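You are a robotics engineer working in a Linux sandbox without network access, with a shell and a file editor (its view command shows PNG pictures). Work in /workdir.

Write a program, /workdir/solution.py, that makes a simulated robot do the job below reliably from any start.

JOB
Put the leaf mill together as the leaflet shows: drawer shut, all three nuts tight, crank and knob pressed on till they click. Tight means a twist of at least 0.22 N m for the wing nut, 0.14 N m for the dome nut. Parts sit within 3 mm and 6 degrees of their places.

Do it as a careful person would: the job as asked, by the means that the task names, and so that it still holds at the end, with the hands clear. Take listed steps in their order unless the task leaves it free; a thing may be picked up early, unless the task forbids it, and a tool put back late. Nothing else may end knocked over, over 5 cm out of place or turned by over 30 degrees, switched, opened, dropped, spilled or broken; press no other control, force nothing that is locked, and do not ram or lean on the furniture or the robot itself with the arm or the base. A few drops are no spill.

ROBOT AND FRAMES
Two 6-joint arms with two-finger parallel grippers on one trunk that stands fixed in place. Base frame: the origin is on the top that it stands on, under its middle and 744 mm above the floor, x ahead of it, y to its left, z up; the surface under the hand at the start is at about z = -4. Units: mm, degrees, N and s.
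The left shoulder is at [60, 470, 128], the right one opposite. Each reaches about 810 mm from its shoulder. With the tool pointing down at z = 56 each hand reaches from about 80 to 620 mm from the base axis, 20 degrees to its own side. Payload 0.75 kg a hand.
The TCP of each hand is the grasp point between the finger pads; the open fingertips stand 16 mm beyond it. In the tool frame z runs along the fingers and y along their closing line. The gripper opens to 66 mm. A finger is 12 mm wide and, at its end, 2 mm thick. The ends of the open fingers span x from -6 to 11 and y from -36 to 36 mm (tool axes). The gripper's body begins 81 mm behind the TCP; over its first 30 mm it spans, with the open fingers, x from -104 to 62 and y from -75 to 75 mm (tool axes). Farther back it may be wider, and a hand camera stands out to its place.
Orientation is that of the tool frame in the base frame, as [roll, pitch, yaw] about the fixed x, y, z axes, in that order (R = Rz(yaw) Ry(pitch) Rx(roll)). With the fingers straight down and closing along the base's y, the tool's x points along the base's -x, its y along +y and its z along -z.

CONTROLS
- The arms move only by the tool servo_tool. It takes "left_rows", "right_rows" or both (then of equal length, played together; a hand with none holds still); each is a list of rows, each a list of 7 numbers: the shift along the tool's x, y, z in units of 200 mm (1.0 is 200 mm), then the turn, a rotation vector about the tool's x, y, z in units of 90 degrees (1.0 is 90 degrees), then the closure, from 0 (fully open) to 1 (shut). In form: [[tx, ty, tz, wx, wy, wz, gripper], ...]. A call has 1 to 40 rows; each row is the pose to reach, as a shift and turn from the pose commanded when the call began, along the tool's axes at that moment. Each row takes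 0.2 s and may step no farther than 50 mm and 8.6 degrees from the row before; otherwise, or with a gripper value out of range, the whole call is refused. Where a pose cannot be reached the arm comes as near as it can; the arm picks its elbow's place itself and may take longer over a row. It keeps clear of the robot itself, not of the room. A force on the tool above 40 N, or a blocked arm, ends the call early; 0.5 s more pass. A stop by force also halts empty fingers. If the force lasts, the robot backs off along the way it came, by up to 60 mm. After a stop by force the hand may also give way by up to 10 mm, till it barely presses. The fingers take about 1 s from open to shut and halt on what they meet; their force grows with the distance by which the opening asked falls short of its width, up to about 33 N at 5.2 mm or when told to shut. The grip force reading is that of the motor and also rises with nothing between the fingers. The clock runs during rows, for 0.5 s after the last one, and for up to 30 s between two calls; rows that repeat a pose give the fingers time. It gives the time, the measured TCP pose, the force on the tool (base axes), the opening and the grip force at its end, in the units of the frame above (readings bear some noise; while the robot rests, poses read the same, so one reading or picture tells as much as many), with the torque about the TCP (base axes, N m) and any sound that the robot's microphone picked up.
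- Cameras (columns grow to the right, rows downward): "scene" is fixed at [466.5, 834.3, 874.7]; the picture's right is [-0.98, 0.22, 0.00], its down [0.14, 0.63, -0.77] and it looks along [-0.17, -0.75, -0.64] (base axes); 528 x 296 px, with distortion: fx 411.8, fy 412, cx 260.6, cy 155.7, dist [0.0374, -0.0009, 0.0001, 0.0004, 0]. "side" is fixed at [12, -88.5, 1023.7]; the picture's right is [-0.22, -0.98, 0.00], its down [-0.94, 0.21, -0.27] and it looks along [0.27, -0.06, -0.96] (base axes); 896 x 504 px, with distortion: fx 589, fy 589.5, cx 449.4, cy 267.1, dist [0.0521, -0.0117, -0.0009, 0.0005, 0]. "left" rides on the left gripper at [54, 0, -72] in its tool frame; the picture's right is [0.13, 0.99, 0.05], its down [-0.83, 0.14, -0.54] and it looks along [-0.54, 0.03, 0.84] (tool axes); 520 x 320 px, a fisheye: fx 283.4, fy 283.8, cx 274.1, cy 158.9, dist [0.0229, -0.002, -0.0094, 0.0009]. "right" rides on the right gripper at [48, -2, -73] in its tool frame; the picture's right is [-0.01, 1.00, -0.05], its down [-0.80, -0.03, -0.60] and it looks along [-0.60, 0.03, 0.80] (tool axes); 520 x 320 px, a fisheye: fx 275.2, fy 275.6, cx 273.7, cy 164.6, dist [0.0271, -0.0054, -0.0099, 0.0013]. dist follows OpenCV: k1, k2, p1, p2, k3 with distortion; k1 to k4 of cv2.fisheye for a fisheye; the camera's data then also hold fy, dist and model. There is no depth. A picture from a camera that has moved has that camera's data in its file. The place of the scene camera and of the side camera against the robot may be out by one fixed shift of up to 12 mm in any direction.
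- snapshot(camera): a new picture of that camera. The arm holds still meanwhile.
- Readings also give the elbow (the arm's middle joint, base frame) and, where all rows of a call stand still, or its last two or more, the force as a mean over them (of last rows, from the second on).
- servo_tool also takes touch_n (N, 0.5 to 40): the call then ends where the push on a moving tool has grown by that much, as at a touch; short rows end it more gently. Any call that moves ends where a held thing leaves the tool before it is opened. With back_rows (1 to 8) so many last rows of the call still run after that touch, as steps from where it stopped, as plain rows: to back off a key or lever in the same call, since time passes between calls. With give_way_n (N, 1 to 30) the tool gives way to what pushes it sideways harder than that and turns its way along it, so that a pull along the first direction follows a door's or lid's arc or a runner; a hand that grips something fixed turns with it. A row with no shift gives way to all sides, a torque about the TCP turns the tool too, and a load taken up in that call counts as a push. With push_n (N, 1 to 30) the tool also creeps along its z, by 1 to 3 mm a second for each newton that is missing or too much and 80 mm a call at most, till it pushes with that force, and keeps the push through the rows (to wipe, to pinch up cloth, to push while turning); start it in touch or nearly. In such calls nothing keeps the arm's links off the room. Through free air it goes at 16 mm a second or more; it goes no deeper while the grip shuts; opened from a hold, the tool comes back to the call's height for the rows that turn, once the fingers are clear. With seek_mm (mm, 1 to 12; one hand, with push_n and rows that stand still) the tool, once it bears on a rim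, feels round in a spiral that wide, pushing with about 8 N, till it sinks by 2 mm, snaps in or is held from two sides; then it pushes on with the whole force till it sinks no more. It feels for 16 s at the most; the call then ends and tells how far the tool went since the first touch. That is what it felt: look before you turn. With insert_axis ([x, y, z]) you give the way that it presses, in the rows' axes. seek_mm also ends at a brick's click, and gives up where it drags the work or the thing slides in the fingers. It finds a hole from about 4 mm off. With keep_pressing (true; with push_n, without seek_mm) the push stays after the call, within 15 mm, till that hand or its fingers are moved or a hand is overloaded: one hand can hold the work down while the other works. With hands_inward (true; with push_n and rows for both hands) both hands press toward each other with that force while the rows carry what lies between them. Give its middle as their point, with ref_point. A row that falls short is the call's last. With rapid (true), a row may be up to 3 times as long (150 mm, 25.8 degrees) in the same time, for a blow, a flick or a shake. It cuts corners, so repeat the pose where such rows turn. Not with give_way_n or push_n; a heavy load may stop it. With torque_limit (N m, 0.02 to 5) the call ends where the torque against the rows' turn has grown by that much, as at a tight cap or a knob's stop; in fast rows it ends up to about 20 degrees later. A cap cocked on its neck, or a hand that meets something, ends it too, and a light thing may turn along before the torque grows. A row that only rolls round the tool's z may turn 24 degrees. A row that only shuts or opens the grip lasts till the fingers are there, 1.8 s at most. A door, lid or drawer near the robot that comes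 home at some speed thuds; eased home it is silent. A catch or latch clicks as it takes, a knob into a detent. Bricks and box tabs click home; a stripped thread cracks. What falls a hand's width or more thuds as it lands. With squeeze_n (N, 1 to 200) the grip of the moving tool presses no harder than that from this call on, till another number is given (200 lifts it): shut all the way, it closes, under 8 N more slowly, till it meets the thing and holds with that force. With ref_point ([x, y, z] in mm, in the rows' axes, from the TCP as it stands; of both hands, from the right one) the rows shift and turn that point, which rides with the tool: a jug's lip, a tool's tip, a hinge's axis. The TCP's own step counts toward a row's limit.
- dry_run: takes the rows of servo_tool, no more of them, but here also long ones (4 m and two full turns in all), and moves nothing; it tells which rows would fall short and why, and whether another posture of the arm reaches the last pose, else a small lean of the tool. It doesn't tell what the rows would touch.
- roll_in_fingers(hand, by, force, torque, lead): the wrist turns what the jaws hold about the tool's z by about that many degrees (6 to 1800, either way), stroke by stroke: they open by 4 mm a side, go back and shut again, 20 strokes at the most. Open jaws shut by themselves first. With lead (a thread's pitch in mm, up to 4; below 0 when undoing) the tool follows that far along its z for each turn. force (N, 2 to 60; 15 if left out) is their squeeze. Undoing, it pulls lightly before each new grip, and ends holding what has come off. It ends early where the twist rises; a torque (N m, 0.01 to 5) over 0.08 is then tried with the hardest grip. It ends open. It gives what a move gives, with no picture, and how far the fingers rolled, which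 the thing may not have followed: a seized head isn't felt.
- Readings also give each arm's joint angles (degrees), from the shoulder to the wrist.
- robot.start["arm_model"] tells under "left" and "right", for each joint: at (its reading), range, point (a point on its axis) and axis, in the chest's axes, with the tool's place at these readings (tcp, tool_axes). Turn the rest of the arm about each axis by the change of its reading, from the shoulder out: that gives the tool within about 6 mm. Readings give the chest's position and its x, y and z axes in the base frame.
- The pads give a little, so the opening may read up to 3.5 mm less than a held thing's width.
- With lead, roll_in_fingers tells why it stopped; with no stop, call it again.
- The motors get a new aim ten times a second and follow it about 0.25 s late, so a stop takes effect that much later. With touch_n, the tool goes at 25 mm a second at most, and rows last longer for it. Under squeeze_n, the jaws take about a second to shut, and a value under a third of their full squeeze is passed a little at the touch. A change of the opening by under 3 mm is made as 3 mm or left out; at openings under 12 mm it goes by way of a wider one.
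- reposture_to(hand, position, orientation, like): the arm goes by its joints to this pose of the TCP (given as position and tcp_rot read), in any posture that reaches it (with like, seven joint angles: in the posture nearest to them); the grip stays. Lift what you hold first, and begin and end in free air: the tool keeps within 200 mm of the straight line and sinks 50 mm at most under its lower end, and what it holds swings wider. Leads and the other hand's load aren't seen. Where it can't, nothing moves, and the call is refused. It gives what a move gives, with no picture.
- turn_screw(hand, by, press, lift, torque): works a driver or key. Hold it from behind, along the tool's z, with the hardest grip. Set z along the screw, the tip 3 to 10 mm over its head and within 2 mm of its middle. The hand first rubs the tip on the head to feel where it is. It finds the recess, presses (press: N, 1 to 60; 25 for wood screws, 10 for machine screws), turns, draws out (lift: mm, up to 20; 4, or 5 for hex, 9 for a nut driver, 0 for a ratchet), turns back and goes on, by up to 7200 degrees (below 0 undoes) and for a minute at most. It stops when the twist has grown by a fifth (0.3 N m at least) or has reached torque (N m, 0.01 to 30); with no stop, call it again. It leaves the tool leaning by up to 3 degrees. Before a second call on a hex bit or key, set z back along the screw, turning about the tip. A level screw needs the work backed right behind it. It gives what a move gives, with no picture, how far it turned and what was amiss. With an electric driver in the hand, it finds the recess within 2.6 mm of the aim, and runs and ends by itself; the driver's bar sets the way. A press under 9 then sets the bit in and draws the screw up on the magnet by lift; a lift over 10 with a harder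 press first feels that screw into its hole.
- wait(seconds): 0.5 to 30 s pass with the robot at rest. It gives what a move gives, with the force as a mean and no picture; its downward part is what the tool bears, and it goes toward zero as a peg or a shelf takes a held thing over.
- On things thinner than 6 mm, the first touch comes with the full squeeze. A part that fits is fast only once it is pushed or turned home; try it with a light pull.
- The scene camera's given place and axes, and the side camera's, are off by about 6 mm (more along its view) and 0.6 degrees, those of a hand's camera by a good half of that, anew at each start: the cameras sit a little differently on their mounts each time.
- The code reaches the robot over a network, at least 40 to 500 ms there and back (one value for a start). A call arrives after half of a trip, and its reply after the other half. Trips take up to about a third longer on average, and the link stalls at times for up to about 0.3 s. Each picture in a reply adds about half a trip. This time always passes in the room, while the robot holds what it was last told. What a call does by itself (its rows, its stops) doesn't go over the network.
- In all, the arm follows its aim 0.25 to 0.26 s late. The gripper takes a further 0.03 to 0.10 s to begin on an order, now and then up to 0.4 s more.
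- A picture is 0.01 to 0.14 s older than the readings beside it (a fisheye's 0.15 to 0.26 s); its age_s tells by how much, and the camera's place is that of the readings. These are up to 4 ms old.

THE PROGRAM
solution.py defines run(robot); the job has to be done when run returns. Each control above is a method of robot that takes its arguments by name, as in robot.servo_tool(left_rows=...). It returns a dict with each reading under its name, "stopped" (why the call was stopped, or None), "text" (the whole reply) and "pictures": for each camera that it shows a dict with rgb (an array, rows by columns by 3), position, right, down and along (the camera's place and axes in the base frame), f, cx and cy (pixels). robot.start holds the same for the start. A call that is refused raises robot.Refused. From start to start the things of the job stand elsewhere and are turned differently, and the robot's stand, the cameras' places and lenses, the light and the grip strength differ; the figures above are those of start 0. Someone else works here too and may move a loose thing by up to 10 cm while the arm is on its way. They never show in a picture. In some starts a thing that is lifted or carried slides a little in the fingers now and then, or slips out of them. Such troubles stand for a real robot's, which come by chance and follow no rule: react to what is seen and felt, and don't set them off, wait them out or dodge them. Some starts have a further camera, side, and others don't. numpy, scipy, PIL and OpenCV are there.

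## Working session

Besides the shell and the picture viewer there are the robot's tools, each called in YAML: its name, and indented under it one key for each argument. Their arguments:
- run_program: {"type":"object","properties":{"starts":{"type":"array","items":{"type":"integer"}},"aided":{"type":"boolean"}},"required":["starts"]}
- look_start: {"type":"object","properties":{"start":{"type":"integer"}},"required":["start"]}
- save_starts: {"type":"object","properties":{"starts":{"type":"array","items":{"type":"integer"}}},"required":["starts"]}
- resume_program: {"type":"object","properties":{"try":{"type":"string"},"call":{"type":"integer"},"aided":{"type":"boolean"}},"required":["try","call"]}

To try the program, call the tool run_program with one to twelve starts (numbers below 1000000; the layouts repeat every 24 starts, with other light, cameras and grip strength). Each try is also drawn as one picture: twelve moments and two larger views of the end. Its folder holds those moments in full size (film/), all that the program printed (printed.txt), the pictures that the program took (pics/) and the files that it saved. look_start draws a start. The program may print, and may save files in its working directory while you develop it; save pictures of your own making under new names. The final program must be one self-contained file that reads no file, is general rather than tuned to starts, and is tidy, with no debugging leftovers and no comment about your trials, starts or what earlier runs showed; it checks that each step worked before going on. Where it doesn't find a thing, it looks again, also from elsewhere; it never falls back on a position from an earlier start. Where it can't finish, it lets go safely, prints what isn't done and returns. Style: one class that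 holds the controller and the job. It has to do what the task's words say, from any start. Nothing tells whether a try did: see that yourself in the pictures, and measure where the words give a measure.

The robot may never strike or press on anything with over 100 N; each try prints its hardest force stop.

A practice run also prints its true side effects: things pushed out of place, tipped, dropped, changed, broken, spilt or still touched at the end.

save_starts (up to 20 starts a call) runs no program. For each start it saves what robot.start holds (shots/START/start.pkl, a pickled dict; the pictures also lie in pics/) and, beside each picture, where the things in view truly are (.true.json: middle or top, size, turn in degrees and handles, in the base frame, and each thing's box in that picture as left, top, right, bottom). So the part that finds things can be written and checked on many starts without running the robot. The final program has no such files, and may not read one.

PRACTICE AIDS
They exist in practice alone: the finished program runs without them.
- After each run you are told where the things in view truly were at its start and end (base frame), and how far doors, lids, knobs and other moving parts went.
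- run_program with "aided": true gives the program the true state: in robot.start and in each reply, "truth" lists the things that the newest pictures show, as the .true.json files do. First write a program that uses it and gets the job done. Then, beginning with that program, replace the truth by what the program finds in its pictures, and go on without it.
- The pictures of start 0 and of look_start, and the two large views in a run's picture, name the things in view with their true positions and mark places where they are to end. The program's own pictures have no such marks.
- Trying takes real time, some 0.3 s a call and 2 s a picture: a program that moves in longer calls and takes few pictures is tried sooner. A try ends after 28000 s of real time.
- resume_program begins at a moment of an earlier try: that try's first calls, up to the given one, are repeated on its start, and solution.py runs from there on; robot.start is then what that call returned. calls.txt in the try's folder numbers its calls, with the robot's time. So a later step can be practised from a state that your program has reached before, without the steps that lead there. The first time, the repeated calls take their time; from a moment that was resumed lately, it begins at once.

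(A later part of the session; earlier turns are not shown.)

```bash
cd /workdir && cat src/z3_job.py
```

```text
    # ------------------------------------------------------------ taking and putting down

    def stance(self, arm, thing, grasp, frame, period, clearance, rise):
        """The best of the like turns of a thing's frame for a grasp: its merit, and that frame."""
        frames = frame @ upright((0, 0, 0), np.arange(0, 360, period or 15))
        tools, points = frames @ hand_on(grasp, thing.scale), hand_points(min(66, grasp.width * thing.scale + 2 * grasp.gap))
        low, high = np.split(joints_for(arm, np.vstack([tools, shifted(tools, EZ * rise)])), 2)
        reach, heights = np.minimum(leeway(low), leeway(high)), tools[:, 2, :3] @ points.T + tools[:, 2, 3:] - self.table
        usable = np.flatnonzero((reach > 0) & (heights > np.where(points[:, 2] > -20, -0.5, 6)).all(1))
        if len(usable):
            frames, tools = frames[usable], tools[usable]
            room = np.min([clearance(shifted(tools, EZ * height), points, 9.0) for height in (0, 10, 25, 45)], axis=0)
            cramping = self.cramping(arm, tools)
            merit = np.minimum(reach[usable], 12) / 4 - np.abs(low[usable, 5]) / 90 + room - cramping / 3
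            merit -= 20 * (np.abs(tools[:, 2, 1]) - np.abs(tools[:, 2, 1]).min())  # the fingers close as level as they can
            for tried in thing.tried:
                merit -= 5 * (length((tools - tried)[:, :3, 3]) < 20) * ((tools * tried)[:, :3, :3].sum((1, 2)) > 2.8)
            shaft = np.outer(np.arange(52, 240, 8), EZ)
            for best in islice((i for i in np.argsort(-merit)
                                if room[i] > 2 and clearance(shifted(tools[i], shaft), points, 6.0).min() > 0.6 * room[i]), 6):
                if not cramping[best] or self.is_allowed(arm, tools[best]):
                    return merit[best], frames[best]
        return -np.inf, frame

    def choose_grasp(self, arm, thing, goal, step=None, grasps=()):
        """A grasp that suits a thing both where it is and at its goal, with its frames at the two places.
        Without a step, the goal is another place on the table."""
        clearance, options = self.room(thing), []
        period, rise = (step.period, (step.stops[0] - step.z) * self.scale + 12) if step else (thing.kind.period, 45)
        for grasp in grasps or thing.kind.grasps:
            if step and grasp.spare and not thing.on_mill:
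                continue
            merit, start = self.stance(arm, thing, grasp, thing.pose, thing.kind.period, clearance, 45)
            if np.isfinite(merit):
                more, end = self.stance(arm, thing, grasp, goal, period, clearance, rise)
                if step and step.name == "drawer":
                    more = min(more, self.stance(arm, thing, grasp, goal @ pose(EX * 48), period, clearance, rise)[0])
                options.append((merit + more - abs(grasp.lean) / 10 - 3 * grasp.spare, grasp, start, end))
        merit, *choice = max(options, key=lambda option: option[0], default=[-np.inf])
        print("grasp", thing.name, arm.name, round(merit, 1), choice and (choice[0].lean, choice[0].width)) #D
        return choice if np.isfinite(merit) else None

    def grip(self, arm, thing, grasp):
        """Looks at a thing from close by and closes the fingers on it."""
        hand, width = hand_on(grasp, thing.scale), grasp.width * thing.scale
        arm.closure = max(0.0, 1 - (width + 2 * grasp.gap) / 66)
        above = (thing.form.skin - grasp.point) @ thing.pose[2, :3] * thing.scale
        thing.tried.append(thing.pose @ hand)
        self.travel(arm, shifted(thing.pose @ hand, EZ * (above.max() + 25)))
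        if not thing.on_mill and not self.refit(thing, [self.look(arm)]) and not self.refit(
                thing, self.look_at(arm, thing.pose[:3, 3], 2, 140 + thing.form.radius)):
            raise Lost(thing)
        self.settle(arm, shifted(thing.pose @ hand, EZ * (above.max() + 5)), 1.2)
        self.settle(arm, shifted(thing.pose @ hand, EZ * 0.3), 0.8)
        self.open_to(arm, 0)
        print("width", thing.name, arm.opening, round(width, 1)) #D
        if abs(arm.opening - width + 0.8) > 2.5:
            raise Trouble(f"the {thing.name} isn't between the fingers") if len(thing.tried) % 2 else Lost(thing)
        thing.tried.pop()
        arm.load, arm.grip, arm.held_width, arm.slipped = thing, inverse(arm.tool) @ thing.pose, arm.opening, False
        arm.grip[1, 3], arm.rest = inverse(hand)[1, 3], resting(thing, thing.pose[:3, :3])

    def take(self, arm, thing, grasp):
        self.make_way_for(arm)
        self.grip(arm, thing, grasp)
        for _ in range(2 if thing.name == "spindle" else 1):
            self.glide(arm, shifted(arm.tool, EZ * 20), 6)
            self.check_load(arm)
            self.check_grip(arm)

    def check_load(self, arm):
        if arm.slipped or arm.opening < min(2.5, arm.held_width / 2):
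            thing, arm.load = arm.load, None
            thing.pose = arm.tool @ arm.grip
            raise Lost(thing)

    def release(self, arm, gap=5.0, rise=30.0):
        """Lets go and lifts the hand off."""
        if arm.load:
            arm.load.pose, arm.load = arm.tool @ arm.grip, None
        self.open_to(arm, arm.opening + 2 * gap + 1)
        self.glide(arm, shifted(arm.tool, EZ * rise), 8)

    def set_down(self, arm, frame):
        tool = frame @ inverse(arm.grip)
        self.travel(arm, shifted(tool, EZ * 20))
        self.check_load(arm)
        self.glide(arm, shifted(tool, EZ * 4), 6)
        self.glide(arm, shifted(tool, EZ * -2), 2, push=0 * EZ)
        arm.load.pose, arm.load = pose((*(arm.tool @ arm.grip)[:2, 3], frame[2, 3]), frame[:3, :3]), None
        self.open_to(arm, arm.opening + 11)
        if abs(tool[2, 1]) > 0.5:  # a finger is under the part
            self.glide(arm, arm.tool @ pose(EZ * -25), 5)
        self.glide(arm, shifted(arm.tool, EZ * 30), 8)

    def free_places(self, arm, thing, rest):
        """Poses on the table where a hand may leave a thing, resting like this, for the right hand; the best first."""
        spots = table_grid((130, -460), (480, 130), 20, self.table).reshape(-1, 3)
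        yaws = heading(self.mill.pose[:3, 0]) + np.arange(0, (thing.kind.period or 1) if rest[2, 2] > 0.99 else 360, 45)
        frames = upright(spots[:, None], yaws).reshape(-1, 4, 4) @ rest
        skin = thing.form.skin[::1 + len(thing.form.skin) // 60] * thing.scale
        kept = [self.plate_rest] + [self.drawer_way()] * (not self.named("drawer").on_mill and thing.name != "drawer")
        room, places = self.room(thing, *kept)(frames, skin, 45.0), frames[:, :3, 3]
        merit = room - length(places - thing.pose[:3, 3]) / 50 - np.maximum(0, 200 - length(places)) / 2
        merit -= 12 * (self.off_mill(np.linspace(thing.pose[:3, 3], places, 12)[2:]).min(0) < 25 + thing.form.radius / 2)
        for hand in {arm.name, "right"}:
            merit -= np.maximum(0, np.abs(length((places - shoulder(hand))[:, :2]) - 385) - 135) / 4
        chosen = []
        while len(chosen) < 25 and room[best := merit.argmax()] > 12:
            chosen.append(frames[best])
            merit -= 3 * (length(places - places[best]) < 30) + 99 * (np.arange(len(merit)) == best)
        return chosen

    def move_aside(self, step):
        """Either hand sets a part down at a free place from where the right hand can fit it. A part that has
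        fallen over may first have to be laid so that the right hand can stand it up, or else be tipped over.
        Tells whether there was a way."""
        thing, stands = step.thing, step.name != "spindle"
        rests = [(resting(thing), "fit")] * stands
        if thing.pose[2, 2] < 0.99:
            rests += [(rest, "stand" if stands else "fit") for rest in resting_poses(thing) if abs(rest[2, 2]) < 0.7]
            rests += [(rest, "turn") for rest in (*tipped_poses(thing), resting(thing, turn(EZ * 90) @ thing.pose[:3, :3]))]
        arms = sorted(self.arms, key=lambda arm: arm is not self.nearer_arm(thing.pose[:3, 3]))
        for (rest, purpose), arm in product(rests, arms):
            grasps = [grasp for grasp in thing.kind.grasps if self.choose_grasp(arm, thing, thing.pose, grasps=[grasp])]
            for frame in self.free_places(arm, thing, rest) if grasps else ():
                if choice := self.choose_grasp(arm, thing, frame, grasps=grasps):
                    grasp, start, thing.pose = choice
                    if purpose == "stand":
                        suits = self.choose_grasp(self.right, thing, upright((*frame[:2, 3], self.table), heading(frame[:3, 1]) - 90))
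                    else:
                        suits = purpose == "turn" or self.choose_grasp(self.right, thing, self.goal_of(step), step)
                    frame, thing.pose = thing.pose, start
                    if suits:
                        self.check_place(frame[:3, 3], thing.form.radius + 15, thing)
                        self.take(arm, thing, grasp)
                        self.set_down(arm, frame)
                        step.moved = True
                        if start[2, 2] < 0.99:
                            self.find_again(thing)
                        return True
        return False

    def prepare(self, step):
        """Moves a step's part, or else those next to it, till the right hand can take it. Returns the grasp and its frames."""
        def gap_to(other):
            return length(middle_of(other.thing, other.thing.pose) - middle_of(step.thing, step.thing.pose)) - other.thing.form.radius

        for _ in range(6):
            if choice := self.choose_grasp(self.right, step.thing, self.goal_of(step), step):
                return choice
            others = [other for other in self.steps if not (other is step or other.thing.on_mill or other.moved) and gap_to(other) < 90]
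            if step.thing.on_mill or not any(self.move_aside(other) for other in (step, *sorted(others, key=gap_to))):
                break
        raise Trouble(f"there is no way to take the {step.name}")

    # ------------------------------------------------------------ fitting parts

    def seat(self, y, z, x=0.0):
        """A pose in the finished mill."""
        return self.mill.pose @ pose(np.array([x, y, z]) * self.scale)

    def in_mill(self, frame):
        """The place of a pose in the mill, at the parts' middle size."""
        return apply(inverse(self.mill.pose), frame[:3, 3]) / self.scale

    def goal_of(self, step):
        if step.name == "drawer":
            return self.seat(0, SILL, FRONT - 84.5)
        if step.name == "knob" and self.named("crank").on_mill:
            return self.named("crank").pose @ pose(np.array([0, step.y, step.z - CRANK_FOOT]) * self.scale)
        if step.name == "flanged bush" and self.named("bearing bar").on_mill:
            x, y, _ = self.in_mill(self.named("bearing bar").pose)
            return self.seat(y, step.z, x)
        return self.seat(step.y, step.z)

    def way_down(self, step, goal):
        """The poses that a part goes through. Near the spindle's tip, it leans with the spindle."""
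        foot, lean = pose(self.seat(0, SPINDLE_FOOT)[:3, 3]), np.degrees(np.cross(EZ, self.named("spindle").pose[:3, 2]))
        heights = np.array([step.stops[0] + 12, step.stops[0] + 3, *step.stops[1:], step.z + step.tight])
        leaning = np.interp(step.stops[0] - heights, (14.5, 19), (1, 0)) * on_spindle(step)
        return [foot @ pose(axes=turn(lean * share)) @ inverse(foot) @ goal @ pose(EZ * (z - step.z) * self.scale)
                for z, share in zip(heights, leaning)]

    def feed(self, frame):
        """Moves the right hand's load straight to a pose, in touch. Returns by how much it falls short."""
        arm = self.right
        goal = frame @ inverse(arm.grip)
        way = unit(goal[:3, 3] - arm.tool[:3, 3])
        self.glide(arm, goal, 4, push=0 * EZ, touch_n=14)
        print('   off', (arm.tool @ arm.grip - frame)[:3, 3].round(1), 'z', self.in_mill(arm.tool @ arm.grip)[2].round(1)) #D
        self.check_load(arm)
        return (goal - arm.tool)[:3, 3] @ way

    def lead(self, frames, way):
        """Leads the load this way through the poses. Where it catches, it is drawn back and tried
        a little aside. Tells whether it got through."""
        arm, aside = self.right, np.eye(4)
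        across, swivel = unit(np.cross(way, EY)), 0.7 * (arm.load.name == "clamp plate")
        for frame in frames:
            # The spindle goes aside with the part; a tilt centres the bore's mouth on the shoulder under its thread.
            tries, tilt = 0, 1.8 * (length(self.in_mill(frame) - EZ * 191) < 6)
            while self.feed(frame @ aside) > (2.2 if frame is not frames[-1] or tries < 2 else 3.2):
                tries += 1
                print("STUCK", arm.load.name, tries) #D
                if tries > 22:
                    return False
                offset = turn(way * 137.5 * tries) @ across * [1, 1 + 2 * abs(way[0]), 1] @ frame[:3, :3]
                aside = pose(offset * 0.55 * (1 + (tries - 1) % 14) ** 0.5,
                             turn(np.cross(EZ, offset) * tilt * (1 + tries % 3) + EZ * swivel * (tries % 3 - 1)))
                back = shifted(frame @ aside, way * ((arm.tool @ arm.grip - frame)[:3, 3] @ way - 2.5))
                self.feed(back)
                if arm.load.name == "hopper":
                    self.check_grip(arm)
                self.settle(arm, back @ inverse(arm.grip), 0.9)
            aside = pose(aside[:3, 3] * 0.7)
        return True

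    def press(self, force, tool=None):
        """The right hand presses with a force where it stands, or towards a pose."""
        arm = self.right
        return not self.follow(arm, joints_for(arm, [arm.tool if tool is None else tool] * 5), push=force)["stopped"]

    def bring(self, step):
        """Takes a step's part, from the table or from where it got stuck, and leads it down as far
        as it goes freely. Returns its goal, or None if it didn't get there."""
        arm, thing = self.right, step.thing
        grasp, thing.pose, goal = self.prepare(step)
        if thing.on_mill:
            self.grip(arm, thing, grasp)
            twist = heading((inverse(goal) @ thing.pose)[:3, 0])
            goal = goal @ upright((0, 0, 0), twist - wrapped(twist, step.period or 1))
        else:
            self.take(arm, thing, grasp)
        hover, entry, *frames, last = self.way_down(step, goal)
        if not thing.on_mill:
            self.carry(arm, hover @ inverse(arm.grip))
            self.check_grip(arm)
            self.settle(arm, entry @ inverse(arm.grip))
            self.clicked = False
        through = self.lead(frames[int(thing.on_mill):step.loose], -EZ)
        if through and step.loose:
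            if thing.on_mill:
                self.check_grip(arm)
            self.settle(arm, frames[step.loose - 1] @ inverse(arm.grip))
        below = [frame for frame in frames[step.loose:] if frame[2, 3] < (arm.tool @ arm.grip)[2, 3]]
        through = through and self.lead(below + [last], -EZ)
< truncated lines 249-434 >
...g:
                self.sweep(pivot, self.bearing(pivot) - 20 * twist, push=0 * EZ)
                print("   twist", round(self.bearing(pivot)), arm.torque[2]) #D
                if arm.torque[2] >= twist:
                    self.findings.append(f"{step.name} at {arm.torque[2]:.2f} N m")
                    return True
            elif self.sweep(pivot, max(self.bearing(pivot) - 110, -110), push=0 * EZ, torque_limit=twist / 2) or (
                    arm.torque[2] > 0.14):
                step.snug = True
                return False
        step.snug = arm.torque[2] > 0.12
        return False

    def spanner_lean(self, step):
        """The lean at which the hand turns over a wing nut within reach and clear of the spindle."""
        clearance, points, options = self.room(step.thing), hand_points(self.right.opening), []
        for lean in flat_grid(14, 3.5):
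            high, low = (self.pivot(self.seat(step.y, z)[:3, 3], lean) for z in (143, 116))
            reach = leeway(joints_for(self.right, [high @ fingertips(angle) for angle in (-110, 0, 110)])).min()
            tools = np.array([low @ fingertips(angle) for angle in range(-130, 141, 10)])
            options.append((min(reach, 8) / 2 + clearance(tools, points[points[:, 2] < -50], 9).min() - length(lean) / 3, lean))
        print("lean", *max(options, key=lambda option: option[0])) #D
        return max(options, key=lambda option: option[0])[1]

    def fit_wing_nut(self, step):
        """Sets a wing nut on its stud and turns it by its wings, with the open fingers as a spanner."""
        arm, nut = self.right, step.thing
        if not nut.on_mill:
            self.find_spindle()
            self.bring(step)
            self.release(arm, 2, 20)
        self.open_to(arm, 15.8 * self.scale + 4.7)
        lean, height = self.spanner_lean(step), min(self.in_mill(nut.pose)[2], step.z)
        for count in range(30):
            pivot = self.pivot(self.seat(step.y, height + 9)[:3, 3], lean)
            above, wings = shifted(pivot, EZ * 18), heading(nut.pose[:3, 1] @ pivot[:3, :3])
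            if count == 0:
                self.travel(arm, above @ fingertips(wrapped(wings - 50, 180) + 50))
            self.sweep(above, wrapped(wings - 50, 180) + 50)
            view = self.look(arm)
            nut.pose, quality = locate(nut, upright(self.seat(step.y, height)[:3, 3], heading(nut.pose[:3, 0])), [view],
                                       [0.8, 0.8, 0, 0, 0, 25])
            off = wrapped(heading(nut.pose[:3, 1] @ pivot[:3, :3]) - wings, 180)
            print("   wings off", off.round(), round(quality, 2)) #D
            if count % 5 == 0: self.show(view, nut, "wings") #D
            if abs(off) > 20:
                self.sweep(above, wrapped(wings + off - 50, 180) + 50)
            self.settle(arm, pivot @ fingertips(self.bearing(pivot)), 1.5)
            tight = self.stroke(step, pivot, WING_NUT_TWIST)
            height = max(PLATE_TOP, height - 0.62)
            nut.pose = upright(self.seat(step.y, height)[:3, 3], heading(-arm.tool[:3, 0]) + 135)
            self.sweep(pivot, self.bearing(pivot) + 20, push=0 * EZ)
            self.glide(arm, above @ fingertips(self.bearing(pivot)))
            if tight:
                self.measure(nut, [0.8, 0.8, 3, 0, 0, 20])
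                if self.in_mill(nut.pose)[2] < PLATE_TOP + 2 + 0.4 * step.tries:
                    return
                break
        raise Trouble("a wing nut isn't tight")

    def find_crank(self):
        """Sees where the crank points and how the spindle stands."""
        crank = self.named("crank")
        yaw = heading(crank.pose[:3, 0])
        for spread in (10, 45):
            self.set_crank(upright(self.seat(0, CRANK_FOOT)[:3, 3], yaw))
            if self.measure(crank, [0.05, 0.05, 0.1, 1.2, 1.2, spread], about=self.seat(0, SPINDLE_FOOT)) > 0.25:
                break
        self.set_crank(crank.pose)

    def set_crank(self, frame):
        """Notes the pose of the crank and of what is fast to it."""
        for step in self.steps:
            if step.name in ("spindle", "crank", "dome nut", "knob") and step.thing.on_mill:
                step.thing.pose = frame @ pose(np.array([0, step.y, step.z - CRANK_FOOT]) * self.scale)

    def turn_crank(self, yaw, within):
        """Takes the crank by its hub, or by the dome nut, and turns it to a yaw in the mill, till both
        its ends lie within so many mm of the mill's middle plane."""
        arm, crank = self.right, self.named("crank")
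        for count in range(6):
            self.find_crank()
            angle = wrapped(yaw - heading((inverse(self.mill.pose) @ crank.pose)[:3, 0]))
            aside = max(abs(self.in_mill(crank.pose @ pose(EY * y))[0]) for y in (0, -CRANK_THROW))
            if abs(angle) < 20 and aside < within + 0.3 * count:
                return
            across = self.bearing_of(crank.pose[:3, 1])
            first, by = min(((first, by) for first in wrapped(across + np.array([0, 180]))
                             for by in (angle, angle - 360 * np.sign(angle))), key=lambda way: max(abs(way[0]), abs(sum(way))))
            pivot = self.straddle_top(first)
            self.open_to(arm, 0)
            last = np.clip(self.bearing(pivot) + by, -160, 160)
            self.sweep(pivot, last, push=0 * EZ)
            self.release(arm, 5, 30)
            self.set_crank(upright(self.seat(0, CRANK_FOOT)[:3, 3], heading(crank.pose[:3, 0]) + last - first))
        raise Trouble("the crank doesn't turn as it should")

    def bearing_of(self, way):
        """The right hand's bearing over the spindle when its camera looks this way."""
        return heading(way @ self.pivot(self.mill.pose[:3, 3])[:3, :3])

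    def straddle_top(self, bearing):
        """Sets the right hand on the mill's axis, open round the dome nut or the crank's hub. Returns the pivot."""
        arm, lean = self.right, length(self.in_mill(self.named("crank").pose)[:2])
        tip, width = (CRANK_TOP + 4.5, 25.8) if self.named("dome nut").on_mill else (CRANK_FOOT + 2.5, 20.8)
        pivot = self.pivot(self.seat(0, tip)[:3, 3])
        arm.closure = max(0.0, 1 - (width * self.scale + 10 + 2 * lean) / 66)
        self.travel(arm, shifted(pivot, EZ * 40) @ fingertips(bearing))
        self.settle(arm, pivot @ fingertips(bearing))
        return pivot

    def hold_crank(self):
        """Turns the crank towards the left hand, which then keeps it from turning along with the dome nut."""
        arm, crank = self.left, self.named("crank")
        fork = pose(np.array([0, 10 - CRANK_THROW, 4]) * self.scale) @ fingertips(90, 70)
        self.turn_crank(180, 5)
        if not self.named("dome nut").on_mill:
            self.find_spindle()
        self.make_way_for(arm)
        arm.closure = 0.25
        self.travel(arm, shifted(crank.pose @ fork, EZ * 45))
        view = self.look(arm)
        seen, quality = locate(crank, crank.pose, [view], [2.5, 2.5, 2, 0, 0, 1])
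        print("left sees", quality, (seen - crank.pose)[:3, 3], arm.joints) #D
        self.settle(arm, seen @ fork, 1.5)
        self.open_to(arm, 19.2 * self.scale + 3)
        self.show(view, crank, "fork", False); self.show(self.look(arm), crank, "fork", False) #D

    def fit_dome_nut(self, step):
        arm, nut = self.right, step.thing
        if not nut.on_mill:
            self.prepare(step)
        self.make_way_for(arm)
        self.hold_crank()
        self.left.busy = True
        if not nut.on_mill:
            self.bring(step)
        spindle, height = self.named("spindle").pose, min(self.in_mill(nut.pose)[2], step.z + step.tight + 0.7)
        for _ in range(25):
            pivot = self.pivot(apply(spindle, EZ * (height + 3.5 - SPINDLE_FOOT) * self.scale))
            if not arm.load:
                arm.closure = 1 - (25.8 * self.scale + 11) / 66
                if length((arm.tool - pivot)[:2, 3]) > 12:
                    self.travel(arm, shifted(pivot, EZ * 25) @ fingertips(130))
                self.sweep(shifted(pivot, EZ * 4), 130)
                self.settle(arm, pivot @ fingertips(130), 0.9)
                self.open_to(arm, 0)
                if abs(arm.opening - 25.3 * self.scale) > 2.5:
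                    raise Lost(nut)
            start, arm.load = self.bearing(pivot), None
            tight = self.stroke(step, shifted(pivot, -EZ), DOME_NUT_TWIST)
            height = max(step.z, height - (start - self.bearing(pivot)) / 290)
            nut.pose = self.seat(0, height)
            self.open_to(arm, 25.8 * self.scale + 11)
            self.show(self.look(arm), nut, "dome", False); self.tell("dome nut", "crank", "bearing bar") #D
            if tight:
                break
        self.glide(arm, shifted(arm.tool, EZ * 30))
        self.let_crank_go()
        if not (self.is_seated(step) and tight):
            raise Trouble("the dome nut isn't tight")

    def let_crank_go(self):
        self.make_way_for(self.left)
        self.left.busy = False
        self.release(self.left, 12, 45)
        self.park(self.left)

    # ------------------------------------------------------------ the whole job

    def straighten_bar(self):
        """Turns the bearing bar back where the crank has dragged it round."""
        bar = self.named("bearing bar")
        for count in range(4):
            self.measure(bar, [2, 2, 0.3, 0, 0, 8])
            twist = wrapped(heading((inverse(self.mill.pose) @ bar.pose)[:3, 0]), 180)
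            if abs(twist) < 2.5 + 0.5 * count:
                return
            if not (choice := self.choose_grasp(self.right, bar, bar.pose, grasps=BAR_END)):
                break
            grasp, bar.pose, _ = choice
            self.grip(self.right, bar, grasp)
            for share in shares(abs(twist) / 10, ease=False):
                self.feed(bar.pose @ upright((0, 0, 0), -twist * share))
            self.release(self.right, 4, 20)
        raise Trouble("the bearing bar isn't straight")

    def straighten(self):
        """Sets the bearing bar and the crank as the leaflet shows them, and the spindle upright. The crank's weight
        draws the spindle over till the bar meets the hopper, so a finger first nudges them all the other way."""
        arm, crank = self.right, self.named("crank")
        self.straighten_bar()
        self.turn_crank(0, 2.5)
        for count in range(4):
            bearing = wrapped(self.bearing_of(self.mill.pose[:3, 0]), 180)
            middle = self.straddle_top(bearing) @ fingertips(bearing)
            gap = (arm.opening - 25.8 * self.scale) / 2
            self.glide(arm, shifted(middle, self.mill.pose[:3, 1] * (gap + 7.5 + count / 2)), 1.5, push=0 * EZ)
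            self.show(self.look(arm), crank, "nudge", False); print("nudged", self.in_mill(arm.tool @ pose(PAD)) - EY * gap); self.tell("dome nut", "hopper") #D
            self.glide(arm, middle, 1, push=0 * EZ)
            self.glide(arm, shifted(middle, EZ * 40))
            self.turn_crank(0, 1.2)
            self.tell("dome nut", "hopper", "clamp plate") #D
            if self.in_mill(crank.pose)[1] > -1.6 - 0.4 * count:
                return self.straighten_bar()
        raise Trouble("the spindle doesn't stand upright")

    def let_go(self):
        """After trouble: a part that is on the mill stays there, any other is set down."""
        for arm in self.arms:
            if arm.load:
                self.check_load(arm)
            thing = arm.load
            if thing is None or thing.on_mill:
                if not arm.busy and (thing or arm.closure == 1):
                    self.release(arm, 5, 20)
            elif thing.name == "spindle" and arm.rest[2, 2] > 0.9:
                block = pose(self.in_peg_block()[:3, 3], (arm.tool @ arm.grip)[:3, :3])
                self.travel(arm, shifted(block, EZ * 40) @ inverse(arm.grip))
                self.lead([shifted(block, EZ * height) for height in (32, 23, 15, 0)], -EZ)
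                self.release(arm, 5, 70)
            else:
                self.set_down(arm, self.place_for_load(arm))
        if self.left.busy:
            self.let_crank_go()

    def place_for_load(self, arm):
        clearance, points = self.room(arm.load), hand_points(arm.opening + 11)
        for place in self.free_places(arm, arm.load, arm.rest):
            frames = place @ upright((0, 0, 0), np.arange(0, 360 if arm.rest[2, 2] > 0.99 else 1, arm.load.kind.period or 30))
            tools = frames @ inverse(arm.grip)
            merit = np.minimum(leeway(joints_for(arm, tools)), clearance(tools, points)) - self.cramping(arm, tools)
            if merit.max() > 4:
                return frames[merit.argmax()]
        raise Trouble(f"there is no place for the {arm.load.name}")

    def attempt(self, action, step=None):
        """Does an action, and tries again after trouble."""
        lost = None
        for count in range(9 if step else 3):
            try:
                if count:
                    self.let_go()
                if lost:
                    self.find_again(lost)
                    lost = None
                return action(step) if step else action()
            except (Trouble, self.robot.Refused) as trouble:
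                print("TROUBLE", trouble, [(f.name, f.lineno) for f in __import__("traceback").extract_tb(trouble.__traceback__)][1:]) #D
                print(f"Trouble: {trouble}.")
                lost, last = getattr(trouble, "thing", lost), trouble
                if step and step.thing.on_mill:
                    step.tries = min(step.tries + 1, 3)
        raise Trouble(last)

    def assign_parts(self):
        """Of two like parts, the one that lies farther left goes to the left."""
        free = sorted(self.things, key=lambda thing: -thing.pose[1, 3])
        for step in self.steps:
            step.thing = free.pop([thing.name for thing in free].index(step.name))

    def do(self, step):
        actions = {"drawer": self.fit_drawer, "wing nut": self.fit_wing_nut, "dome nut": self.fit_dome_nut, "knob": self.fit_knob}
        self.attempt(actions.get(step.name, self.mount), step)
        if step.name in ("crank", "knob"):
            self.findings.append(f"{step.name} {'clicked' if self.clicked else 'down, but no click heard'}")

    def build(self):
        left = [step.name for step in self.steps] + ["straightening"]
        try:
            self.attempt(self.find_things)
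            self.assign_parts()
            for step in self.steps:
                self.do(step)
                left.pop(0)
            self.attempt(self.straighten)
            print(f"The mill is put together: {', '.join(self.findings)}.")
        except Trouble as trouble:
            print(f"Stopped, as {trouble}. Not done: {', '.join(left)}.")
        for action in (self.let_go, lambda: self.park(self.right), lambda: self.park(self.left)):
            with suppress(Trouble, self.robot.Refused):
                action()


def run(robot):
    MillBuilder(robot).build()
```

```bash
cd /workdir && cat src/z1_move.py; cat st.sh; cat dev_steps.py
```

```text
# ---------------------------------------------------------------- the robot and the job

class Trouble(Exception):
    """A step didn't work out."""


class Lost(Trouble):
    """A part isn't where it should be."""

    def __init__(self, thing):
        super().__init__(f"the {thing.name} isn't where it was")
        self.thing = thing


class MillBuilder:
    """Drives both arms, keeps track of the parts and puts the mill together."""

    def __init__(self, robot):
        self.robot, self.things, self.clicked, self.findings = robot, [], False, []
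        self.steps = [SimpleNamespace(**vars(step)) for step in STEPS]
        self.table, self.scale, self.mill, self.forms = -5.0, 1.0, None, build_forms()
        self.right, self.left = self.arms = [SimpleNamespace(
            name=name, errors=0 * ERROR_SPREAD, closure=0.0, load=None, grip=None, slipped=False, busy=False, mounts=[])
            for name in SIDES]
        self.note(robot.start)
        for arm in self.arms:
            self.lose_aim(arm)

    # ------------------------------------------------------------ moving

    def note(self, reply):
        """Takes over the readings of a reply."""
        for arm in self.arms:
            axes = Rotation.from_euler("xyz", reply[f"{arm.name}_tcp_rot"], degrees=True).as_matrix()
            arm.read = pose(reply[f"{arm.name}_position"], axes)
            arm.joints = joints_at(arm.name, arm.read)
            arm.tool = tool_poses(arm.name, arm.joints[None], arm.errors)[0]
            arm.opening, arm.force = reply[f"{arm.name}_opening"], np.array(reply[f"{arm.name}_ft_force"])
            arm.torque = np.array(reply[f"{arm.name}_wrist_torque"])
        heard = reply.get("text", "").partition("heard:")[2]
        self.clicked |= "snap" in heard or "click" in heard
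        return reply

    def lose_aim(self, arm):
        """Estimates the commanded pose after the robot has changed it by itself."""
        torques = joint_torques(arm.name, arm.joints, -arm.force, 0 * EZ)
        arm.aim, arm.landings = read_pose(arm.name, arm.joints + joint_lag(arm.joints, np.zeros(6)) + torques * JOINT_GIVE), 0

    @staticmethod
    def rows(arm, aims):
        rows, twist = [], 0 * EZ
        for move in inverse(arm.aim) @ aims:
            short = turn_of(move[:3, :3])
            twist = min(short, short - 360 * unit(short), key=lambda way: length(way - twist))
            rows.append(np.r_[move[:3, 3] / 200, twist / 90, arm.closure].tolist())
        return {f"{arm.name}_rows": rows}

    def command(self, arm, aims, **options):
        """Plays commanded poses as rows. The reply tells under "cut" whether they were cut short."""
        for first in range(0, len(aims), 20):
            reply = self.note(self.robot.servo_tool(**self.rows(arm, aims[first:first + 20]), **options))
            reply["cut"] = bool(reply["stopped"]) or "now the measured one" in reply["text"]
            arm.slipped |= "left the tool" in reply["text"]
            if reply["cut"]:
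                self.lose_aim(arm)
                break
            arm.aim = aims[:first + 20][-1]
        return reply

    def follow(self, arm, path, push=None, **options):
        """Leads the joints' readings along a path, each aimed ahead by its lag. In free air, the
        landing corrects what is known of the commanded pose. In touch, push is the force to build up."""
        aims, last, way = [arm.aim], arm.joints, np.zeros(6)
        for count, joints in enumerate(path, 1):
            way, last = np.clip(way + (joints - last) / 0.08, -1, 1), joints
            pressed = 0 if push is None else JOINT_GIVE * joint_torques(arm.name, joints, push * count / len(path), PAD)
            pressed /= max(1, length((read_pose(arm.name, joints + pressed) - read_pose(arm.name, joints))[:3, 3]) / 48)
            lag = joint_lag(joints, np.clip(way + pressed / 0.15, -1, 1)) + pressed
            aims += line(aims[-1], read_pose(arm.name, joints + lag), 48, 8.3)
        reply = self.command(arm, aims[1:] + aims[-1:] * 2, **options)
        miss = inverse(read_pose(arm.name, last)) @ arm.read
        astray = length(miss[:3, 3]) > (8 if push is None else 15) and length(arm.force) < 8
        if (push is None or astray) and not reply["cut"]:
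            arm.landings = 0 if astray else arm.landings + 1
            gain = 1 if astray else max(0.3, 1 / arm.landings) * min(1, (2 + 8 / arm.landings) / length(miss[:3, 3]))
            arm.aim = arm.aim @ pose(miss[:3, 3] * gain, turn(turn_of(miss[:3, :3]) * gain))
            print("      miss", arm.read[:3, :3] @ miss[:3, 3]) #D
        return reply

    def glide(self, arm, goal, step=10.0, **options):
        """Moves the tool along a straight line, by step mm a row."""
        path = joints_for(arm, line(arm.tool, goal, step, max(2, step / 3), ease=True))
        if leeway(path).min() < min(0, leeway(arm.joints)) - 3:
            raise Trouble("a pose is out of reach")
        return self.follow(arm, path, **options)

    def settle(self, arm, goal, within=0.6):
        """Brings the tool to a pose in free air, trying again where it lands off."""
        for _ in range(5):
            if self.glide(arm, goal, 6)["stopped"]:
                raise Trouble("the hand met something")
            if length((goal[:3, 3] - arm.tool[:3, 3]) * [1, 1, 0.4]) < within:
                return
            if arm.force[2] > 10 and arm.tool[2, 3] > goal[2, 3] + 3:
                raise Trouble("the hand came down on something")
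        if length((goal - arm.tool)[:3, 3]) > 8:
            raise Trouble("the hand doesn't get to its place")

    def swing(self, arm, goal):
        """Goes to a pose by the joints, without regard to what stands on the table."""
        if self.follow(arm, joint_path(arm, arm.joints, joints_for(arm, [goal])[0]))["stopped"]:
            raise Trouble("the hand met something")

    def room(self, left_out=None, *more):
        """A measure of how far points in the tool frame stay from everything, at many tool poses."""
        skins = [apply(thing.pose, thing.form.skin * thing.scale) for thing in self.things if thing is not left_out]
        tree = cKDTree(np.vstack([*skins, *more]), balanced_tree=False)

        def clearance(tools, points, most=25.0):
            placed = points @ np.swapaxes(tools[..., :3, :3], -1, -2) + tools[..., None, :3, 3]
            around = np.minimum(off_leaflet(apply(inverse(self.mill.pose), placed)), off_neighbour(placed))
            return np.minimum(np.minimum(tree.query(placed, distance_upper_bound=most)[0], around).min(-1), most)

        return clearance

    @staticmethod
    def cramping(arm, tools):
        """By how many mm the hand comes nearer to the robot's own body than is surely allowed."""
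        points = HAND_BODY @ np.swapaxes(tools[..., :2, :3], -1, -2) + tools[..., None, :2, 3]
        return np.maximum(0, np.maximum(130 - length(points - shoulder(arm.name)[:2]), 80 - length(points)).max(-1))

    def is_allowed(self, arm, tool):
        """Whether the robot lets the hand go that near to its own body."""
        nearer = shifted(tool, 5 * unit((shoulder(arm.name) - tool[:3, 3]) * [1, 1, 0]))
        joints = joints_for(arm, [shifted(nearer, EZ * height) for height in (100, 50, 0)])
        path = [read_pose(arm.name, angles) for angles in (*np.linspace(arm.joints, joints[0], 4)[1:], *joints[1:])]
        short_rows = self.robot.dry_run(**self.rows(arm, path))["text"].partition("(")[0]
        return str(len(path)) not in short_rows

    @staticmethod
    def moving_points(arm):
        """Points on a hand and on its load, in the tool frame."""
        if not arm.load:
            return hand_points(arm.opening)
        skin = arm.load.form.skin * arm.load.scale
        return np.vstack([hand_points(arm.opening), apply(arm.grip, skin[::1 + len(skin) // 500])])

    def travel(self, arm, goal):
        """Goes up, across and down to a pose, as high as is needed to clear everything."""
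        points, clearance, ends = self.moving_points(arm), self.room(arm.load), np.array([arm.tool, goal])
        wanted, best = min(18.0, clearance(ends, points).min() + 8), None
        for height in ends[:, 2, 3].max() + np.arange(0, 260, 15):
            tops = within_reach(arm, shifted(ends, np.outer(height - ends[:, 2, 3], EZ)))
            rise, fall = (np.unwrap(joints_for(arm, [start, *line(start, end, 25, 7, ease=True)])[::way], axis=0, period=360)[::way]
                          for start, end, way in ((arm.tool, tops[0], 1), (tops[1], goal, -1)))
            across = np.array(joint_path(arm, rise[-1], fall[0]))
            tools = tool_poses(arm.name, np.linspace(across[0], across[-1], 2 * len(across)), arm.errors)
            floor = self.table + 75 * (self.cramping(arm, tools) > 0)
            room = min(clearance(tools, points).min(), (points @ tools[:, 2, :3].T + tools[:, 2, 3] - floor).min())
            room += 3 * min(0, 2 + leeway(np.vstack([rise, fall])).min())
            if best is None or room > best[0]:
                best = room, np.clip(np.vstack([rise[1:], across, fall[1:]]), *JOINT_RANGE + [[-1], [1]])
            if room >= wanted:
                break
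        if best[0] < 3:
            raise Trouble("there is no free way")
        if self.follow(arm, best[1])["stopped"]:
            raise Trouble("the hand was stopped on its way")

    def off_mill(self, places):
        """How far places lie beside the mill."""
        return (np.abs(apply(inverse(self.mill.pose), places)[..., :2]) - np.multiply((58, 105), self.scale)).max(-1)

    def carry(self, arm, goal):
        """Takes the load to a pose over the mill. It stays low till it is near, so that it can't fall far."""
        start, end = ((frame @ arm.grip)[:3, 3] for frame in (arm.tool, goal))
        places = np.linspace(start, [*end[:2], start[2]], 20) + EZ * 20
        tools = shifted(goal, places - end)
        joints = joints_for(arm, [*tools, goal])
        free = (self.off_mill(places) > 35 + arm.load.form.radius) & (self.cramping(arm, tools) == 0)
        free &= (leeway(joints[:-1]) > 2) & (np.abs(joints[:-1, 5] - joints[-1, 5]) < 120)
        free &= self.room(arm.load)(tools, self.moving_points(arm)) > 15
        for tool in (*tools[free][-1:], goal):
            self.travel(arm, tool)
            self.check_load(arm)

    def open_to(self, arm, opening, **options):
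        """Sets the fingers, with the arm at rest."""
        arm.closure = float(np.clip(1 - opening / 66, 0, 1))
        return self.command(arm, [arm.aim] * 2, **options)

    def park(self, arm):
        if length((arm.tool - PARKED[arm.name])[:3, 3]) > 30 and not arm.busy:
            self.travel(arm, PARKED[arm.name])

    def make_way_for(self, arm):
        self.park(self.left if arm is self.right else self.right)
# st.sh RUN_START STEP [nth]: short log of one step
awk -v s="$2" -v n="${3:-1}" '/^STEP/{on=($2==s && ++c==n)} on' runs/$1/log.txt | grep -E "^(likely|refit|width|TROUBLE|TRUE|measure|SLID|spindle|grasp|STUCK|   pressed$4)|left the tool" | sed -E 's/ \[\(.*\(.([a-z_]+)., [0-9]+\), \(.([a-z_]+)., [0-9]+\)\]/ @\1.\2/; s/ F \[.*//; s/ +/ /g; s/\. / /g; s/\.\]/]/g; s/\.0([], ])/\1/g' | cut -c1-130 | uniq -c | sed 's/^ *1 //'
import sys; sys.path.insert(0,'/workdir')
from harness import *
DROP={79:['spindle','cone burr','flanged bush'],80:['spindle','clamp plate','dome nut'],81:['spindle','crank'],82:['wing nut','knob'],85:['hopper','crank'],86:['cone burr','ring burr','knob']}
def run(robot):
    sys.stdout=open('log.txt','w',buffering=1)
    m=Dev(Rob(robot));tag=m.load();fresh(m);t0=time.time();m.robot.m=m
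    names=[];[names.append(s.name+'2'*(s.name in names)) for s in m.steps]
    steps=[('found',lambda:(m.attempt(m.find_things),m.assign_parts()))]
    steps+=[(n,lambda s=s:m.do(s)) for n,s in zip(names,m.steps)]+[('end',lambda:(m.attempt(m.straighten),m.park(m.right),m.park(m.left)))]
    try:
        for n,f in steps[[s[0] for s in steps].index(tag)+1 if tag else 0:]:
            m.robot.drop=int(np.random.default_rng(startno()+len(n)).integers(6,26))+8*(n=='spindle') if n in DROP.get(startno(),()) else None
            print('STEP',n,'cpu',round(time.process_time()),'wall',round(time.time()-t0));f();m.tell(n.strip('2'));m.save(n)
        print('DONE',m.findings)
    except Exception: traceback.print_exc(file=sys.stdout)
```

```bash
cd /workdir && sed -n 247,436p src/z3_job.py
```

```text
        below = [frame for frame in frames[step.loose:] if frame[2, 3] < (arm.tool @ arm.grip)[2, 3]]
        through = through and self.lead(below + [last], -EZ)
        if not through and not thing.on_mill and self.in_mill(arm.tool @ arm.grip)[2] > step.stops[0] - 5:
            raise Trouble(f"the {thing.name} doesn't go on")
        thing.on_mill = True
        return goal if through else None

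    def is_seated(self, step, margin=2.2):
        """Sees whether a part that is on the mill has come down to its place."""
        thing, goal = step.thing, self.goal_of(step)
        if step.name == "spindle":
            quality = self.find_spindle()
        else:
            tilt, high = 3 if step.name == "hopper" else 1.5, (thing.pose - goal)[2, 3]
            starts, fits = [shifted(thing.pose, EZ * max(0, -high)), upright(goal[:3, 3], heading(thing.pose[:3, 0]))], []
            for thing.pose in starts[:1 + (high > 9)]:
                fits.append((self.measure(thing, [1, 1, 3, tilt, tilt, 2 * bool(thing.kind.period)]), thing.pose))
            quality, thing.pose = max(fits, key=lambda fitted: fitted[0])
        if quality < (0.15 if step.name in ("dome nut", "knob") else 0.25 - 0.02 * step.tries):
            raise Lost(thing)
        high = (thing.pose - goal)[2, 3] - 0.4 * step.tries
        seated = high < margin and arccos(thing.pose[2, 2]) < (3 + 0.5 * step.tries if step.name == "hopper" else 6)
        if seated and high < 2.2 and step.name != "spindle":
            thing.pose = upright((*thing.pose[:2, 3], goal[2, 3]), heading(thing.pose[:3, 0]))
        return seated

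    def ease_in(self, step, goal):
        """Presses the load down lightly. Where it stands on the rim of a close seat, it is tried a little aside."""
        arm = self.right
        for tries in range(10 if step.tight and step.name != "crank" else 1):
            tool = shifted(goal, turn(EZ * (60 + 137.5 * tries)) @ EX * 0.45 * tries ** 0.5) @ inverse(arm.grip)
            if tries:
                self.press(0 * EZ)
                self.settle(arm, shifted(tool, EZ * ((arm.tool - tool)[2, 3] + 2)), 0.7)
            for force in (5, 10)[:1 + bool(step.tight)]:
                self.press(-EZ * force, tool)
                print("   pressed", round(force), (arm.tool @ arm.grip - goal)[:3, 3].round(1)) #D
            if (arm.tool - tool)[2, 3] < 2.4:
                return

    def press_home(self, step, goal):
        """Presses a tight part down with a fingertip on each side of its rim. Returns how high it is left."""
        arm, thing, axes = self.right, step.thing, (goal @ inverse(self.right.grip))[:3, :3]
        top = np.append(thing.pose[:2, 3], goal[2, 3] + thing.form.top * self.scale)
        if step.name == "crank":
            top[2] = self.seat(0, CRANK_TOP)[2, 3]
        end = pose(top, axes) @ pose(EX * np.clip(axes[2, 0] * 20, -5, 5) - PAD)
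        self.settle(arm, shifted(end, EZ * 9), 1.5)
        self.open_to(arm, step.rim * self.scale - 2)
        self.settle(arm, shifted(end, EZ * 7), 0.7)
        self.glide(arm, end, 3, push=0 * EZ)
        for force in (8, 15, 21, 26, 30, 33, 36, 39):
            if self.clicked or arm.force[2] > 32 or not self.press(-EZ * force, end):
                break
            print("   pressed", round(force), arm.force[2], (arm.tool - end)[:3, 3].round(1)) #D
        high = 0 if self.clicked else (arm.tool - end)[2, 3]
        self.press(0 * EZ)
        self.glide(arm, shifted(arm.tool, EZ * 6), 4)
        self.open_to(arm, arm.opening + 8)
        return high

    def mount(self, step):
        """Puts a part in its place and presses it home."""
        arm, thing, high = self.right, step.thing, 0.0
        if (on_spindle(step) or step.name == "spindle" and thing.pose[2, 2] > 0.9) and not thing.on_mill:
            if self.find_spindle() < 0.21:
                raise Trouble("the spindle isn't seen") if on_spindle(step) else Lost(thing)
        if (goal := self.bring(step)) is not None:
            self.ease_in(step, goal)
        if step.name == "spindle" and self.in_mill(arm.tool @ arm.grip)[2] < step.z - 2.2 - step.tries / 2:
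            thing.on_mill, step.tries = False, step.tries + 1
            self.glide(arm, shifted(arm.tool, EZ * 40), 6)
            raise Trouble("the spindle has gone down beside its bearing")
        self.press(0 * EZ)
        self.release(arm, 4, 3)
        if step.tight and goal is not None and not self.clicked:
            high = self.press_home(step, goal)
        self.glide(arm, shifted(arm.tool, EZ * (self.seat(0, step.stops[0] + 15) - arm.tool @ arm.grip)[2, 3]), 8)
        unheard = step.name == "crank" and not self.clicked and step.tries < 2
        if not self.is_seated(step, 4 if self.clicked else 2.2) or high > 2 + 0.4 * step.tries or unheard:
            raise Trouble(f"the {thing.name} isn't home")

    def fit_knob(self, step):
        """Sets the knob on its pin and squeezes it home against the crank's underside, which spares the spindle."""
        arm, knob = self.right, step.thing
        self.turn_crank(0, 5)
        if not knob.on_mill or not self.is_seated(step, 8):
            self.bring(step)
            self.release(arm, 4, 35)
            self.find_crank()
            step.tight = 4.5  # let go, it slides down as far as its catch
            knob.pose = shifted(self.goal_of(step), EZ * step.tight)
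            if not self.is_seated(step, 8):
                raise Trouble("the knob sticks on its pin")
        if not self.clicked:
            middle = apply(self.named("crank").pose, np.array([0, -CRANK_THROW, 23]) * self.scale)
            level = pose(middle, self.mill.pose[:3, :3] @ hand_axes(90, 90) @ turn(EZ * 90)) @ pose(EZ * 10 - PAD)
            arm.closure = 0.0
            self.travel(arm, level @ pose(EZ * -50))
            try:
                self.settle(arm, level @ pose(EZ * -30), 1.5)
                self.show(self.look(arm), [knob, self.named("crank")], "pinch", False) #D
                self.settle(arm, level, 1)
                self.show(self.look(arm), [knob, self.named("crank")], "pinch", False) #D
                self.open_to(arm, 0)
                self.show(self.look(arm), [knob, self.named("crank")], "pinch", False); self.tell("crank") #D
                for force in (4, 8, 0):
                    if not self.clicked or not force:
                        self.press(-EZ * force, level)
                squeezed = arm.opening / self.scale
                print("squeezed", squeezed, self.clicked) #D
            finally:
                self.open_to(arm, 66)
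                self.glide(arm, level @ pose(EZ * -50))
            if not self.clicked and (step.tries < 2 or abs(squeezed - 44.6) > 1.5):
                raise Trouble("the knob hasn't clicked")
        knob.pose = self.goal_of(step)

    # ------------------------------------------------------------ the drawer

    def drawer_way(self):
        """Points on the stretch of table that the drawer passes over."""
        return apply(self.mill.pose, table_grid((FRONT - 116, -48), (FRONT, 49), 4, 12).reshape(-1, 3) * self.scale)

    def insert_drawer(self, step):
        """Clears the way and sets the drawer half into its opening."""
        arm, drawer, way = self.right, step.thing, cKDTree(self.drawer_way())
        self.check_place(self.seat(0, 0, FRONT - 58)[:3, 3], 60, drawer)
        for other in self.steps[1:]:
            if way.query(apply(other.thing.pose, other.thing.form.skin * self.scale))[0].min() < 6 and not self.move_aside(other):
                raise Trouble(f"the {other.name} lies in the drawer's way")
        grasp, drawer.pose, mouth = self.prepare(step)
        self.take(arm, drawer, grasp)
        self.travel(arm, shifted(mouth @ inverse(arm.grip), EZ * 20 - EX * 4))
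        self.check_load(arm)
        self.check_grip(arm)
        self.settle(arm, shifted(mouth @ inverse(arm.grip), EZ * 5))
        self.feed(mouth)
        if not self.lead([mouth @ pose((depth, 0, 0.7)) for depth in (9, 15, 48)], mouth[:3, 0]):
            self.feed(mouth @ pose((-4, 0, 1)))
            raise Trouble("the drawer doesn't go in")
        drawer.on_mill = True
        self.release(arm, 4, 50)

    def fit_drawer(self, step):
        """Inserts the drawer and pushes it shut with the fingertips."""
        arm, drawer = self.right, step.thing
        if not drawer.on_mill:
            self.insert_drawer(step)
        start, end = (self.seat(0, SILL + 17, x) @ fingertips(0, 15) for x in (self.in_mill(drawer.pose)[0] - 45, FRONT - 30))
        arm.closure = 0.5
        self.travel(arm, shifted(start, EZ * 40))
        self.settle(arm, start, 1.5)
        self.open_to(arm, 0)
        self.glide(arm, end, 4, push=0 * EZ)
        for force in (8, 15, 25)[:2 + step.tries]:
            if not self.press(self.mill.pose[:3, 0] * force, end):
                break
            print('  tip', (arm.tool - end)[:3, 3]) #D
        self.press(0 * EZ)
        self.glide(arm, shifted(arm.tool, EZ * 10 - EX * 15))
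        self.open_to(arm, 33)
        drawer.pose = self.seat(0, SILL, FRONT)
        self.measure(drawer, [6, 1, 0.3, 0, 0, 1], yaw=0)
        if self.in_mill(drawer.pose)[0] < FRONT - 1.6 - 0.4 * step.tries:
            raise Trouble("the drawer isn't shut")

    # ------------------------------------------------------------ the nuts

    def pivot(self, spot, lean=0 * EZ):
        """A frame for the right hand to turn in: its x points away from the shoulder."""
        return pose(spot, turn(lean) @ turn(EZ * heading(spot - shoulder("right"))))

    def bearing(self, pivot):
        return heading(-self.right.tool[:3, 0] @ pivot[:3, :3])

    def sweep(self, pivot, end, **options):
        """Turns the right hand, with the fingertips at the pivot, to a bearing. Tells whether it was stopped."""
        start = self.bearing(pivot)
        tools = [pivot @ fingertips(start + (end - start) * share) for share in shares(abs(end - start) / 8, ease=True)]
        return bool(self.follow(self.right, joints_for(self.right, tools), **options)["stopped"])

    def stroke(self, step, pivot, twist):
        """Turns a nut clockwise for one stroke. The stroke ends where the nut first resists, and the
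        next one goes in small steps. Tells whether the twist was reached."""
        arm = self.right
        while self.bearing(pivot) > -100:
            if step.snug:
                self.sweep(pivot, self.bearing(pivot) - 20 * twist, push=0 * EZ)
                print("   twist", round(self.bearing(pivot)), arm.torque[2]) #D
```

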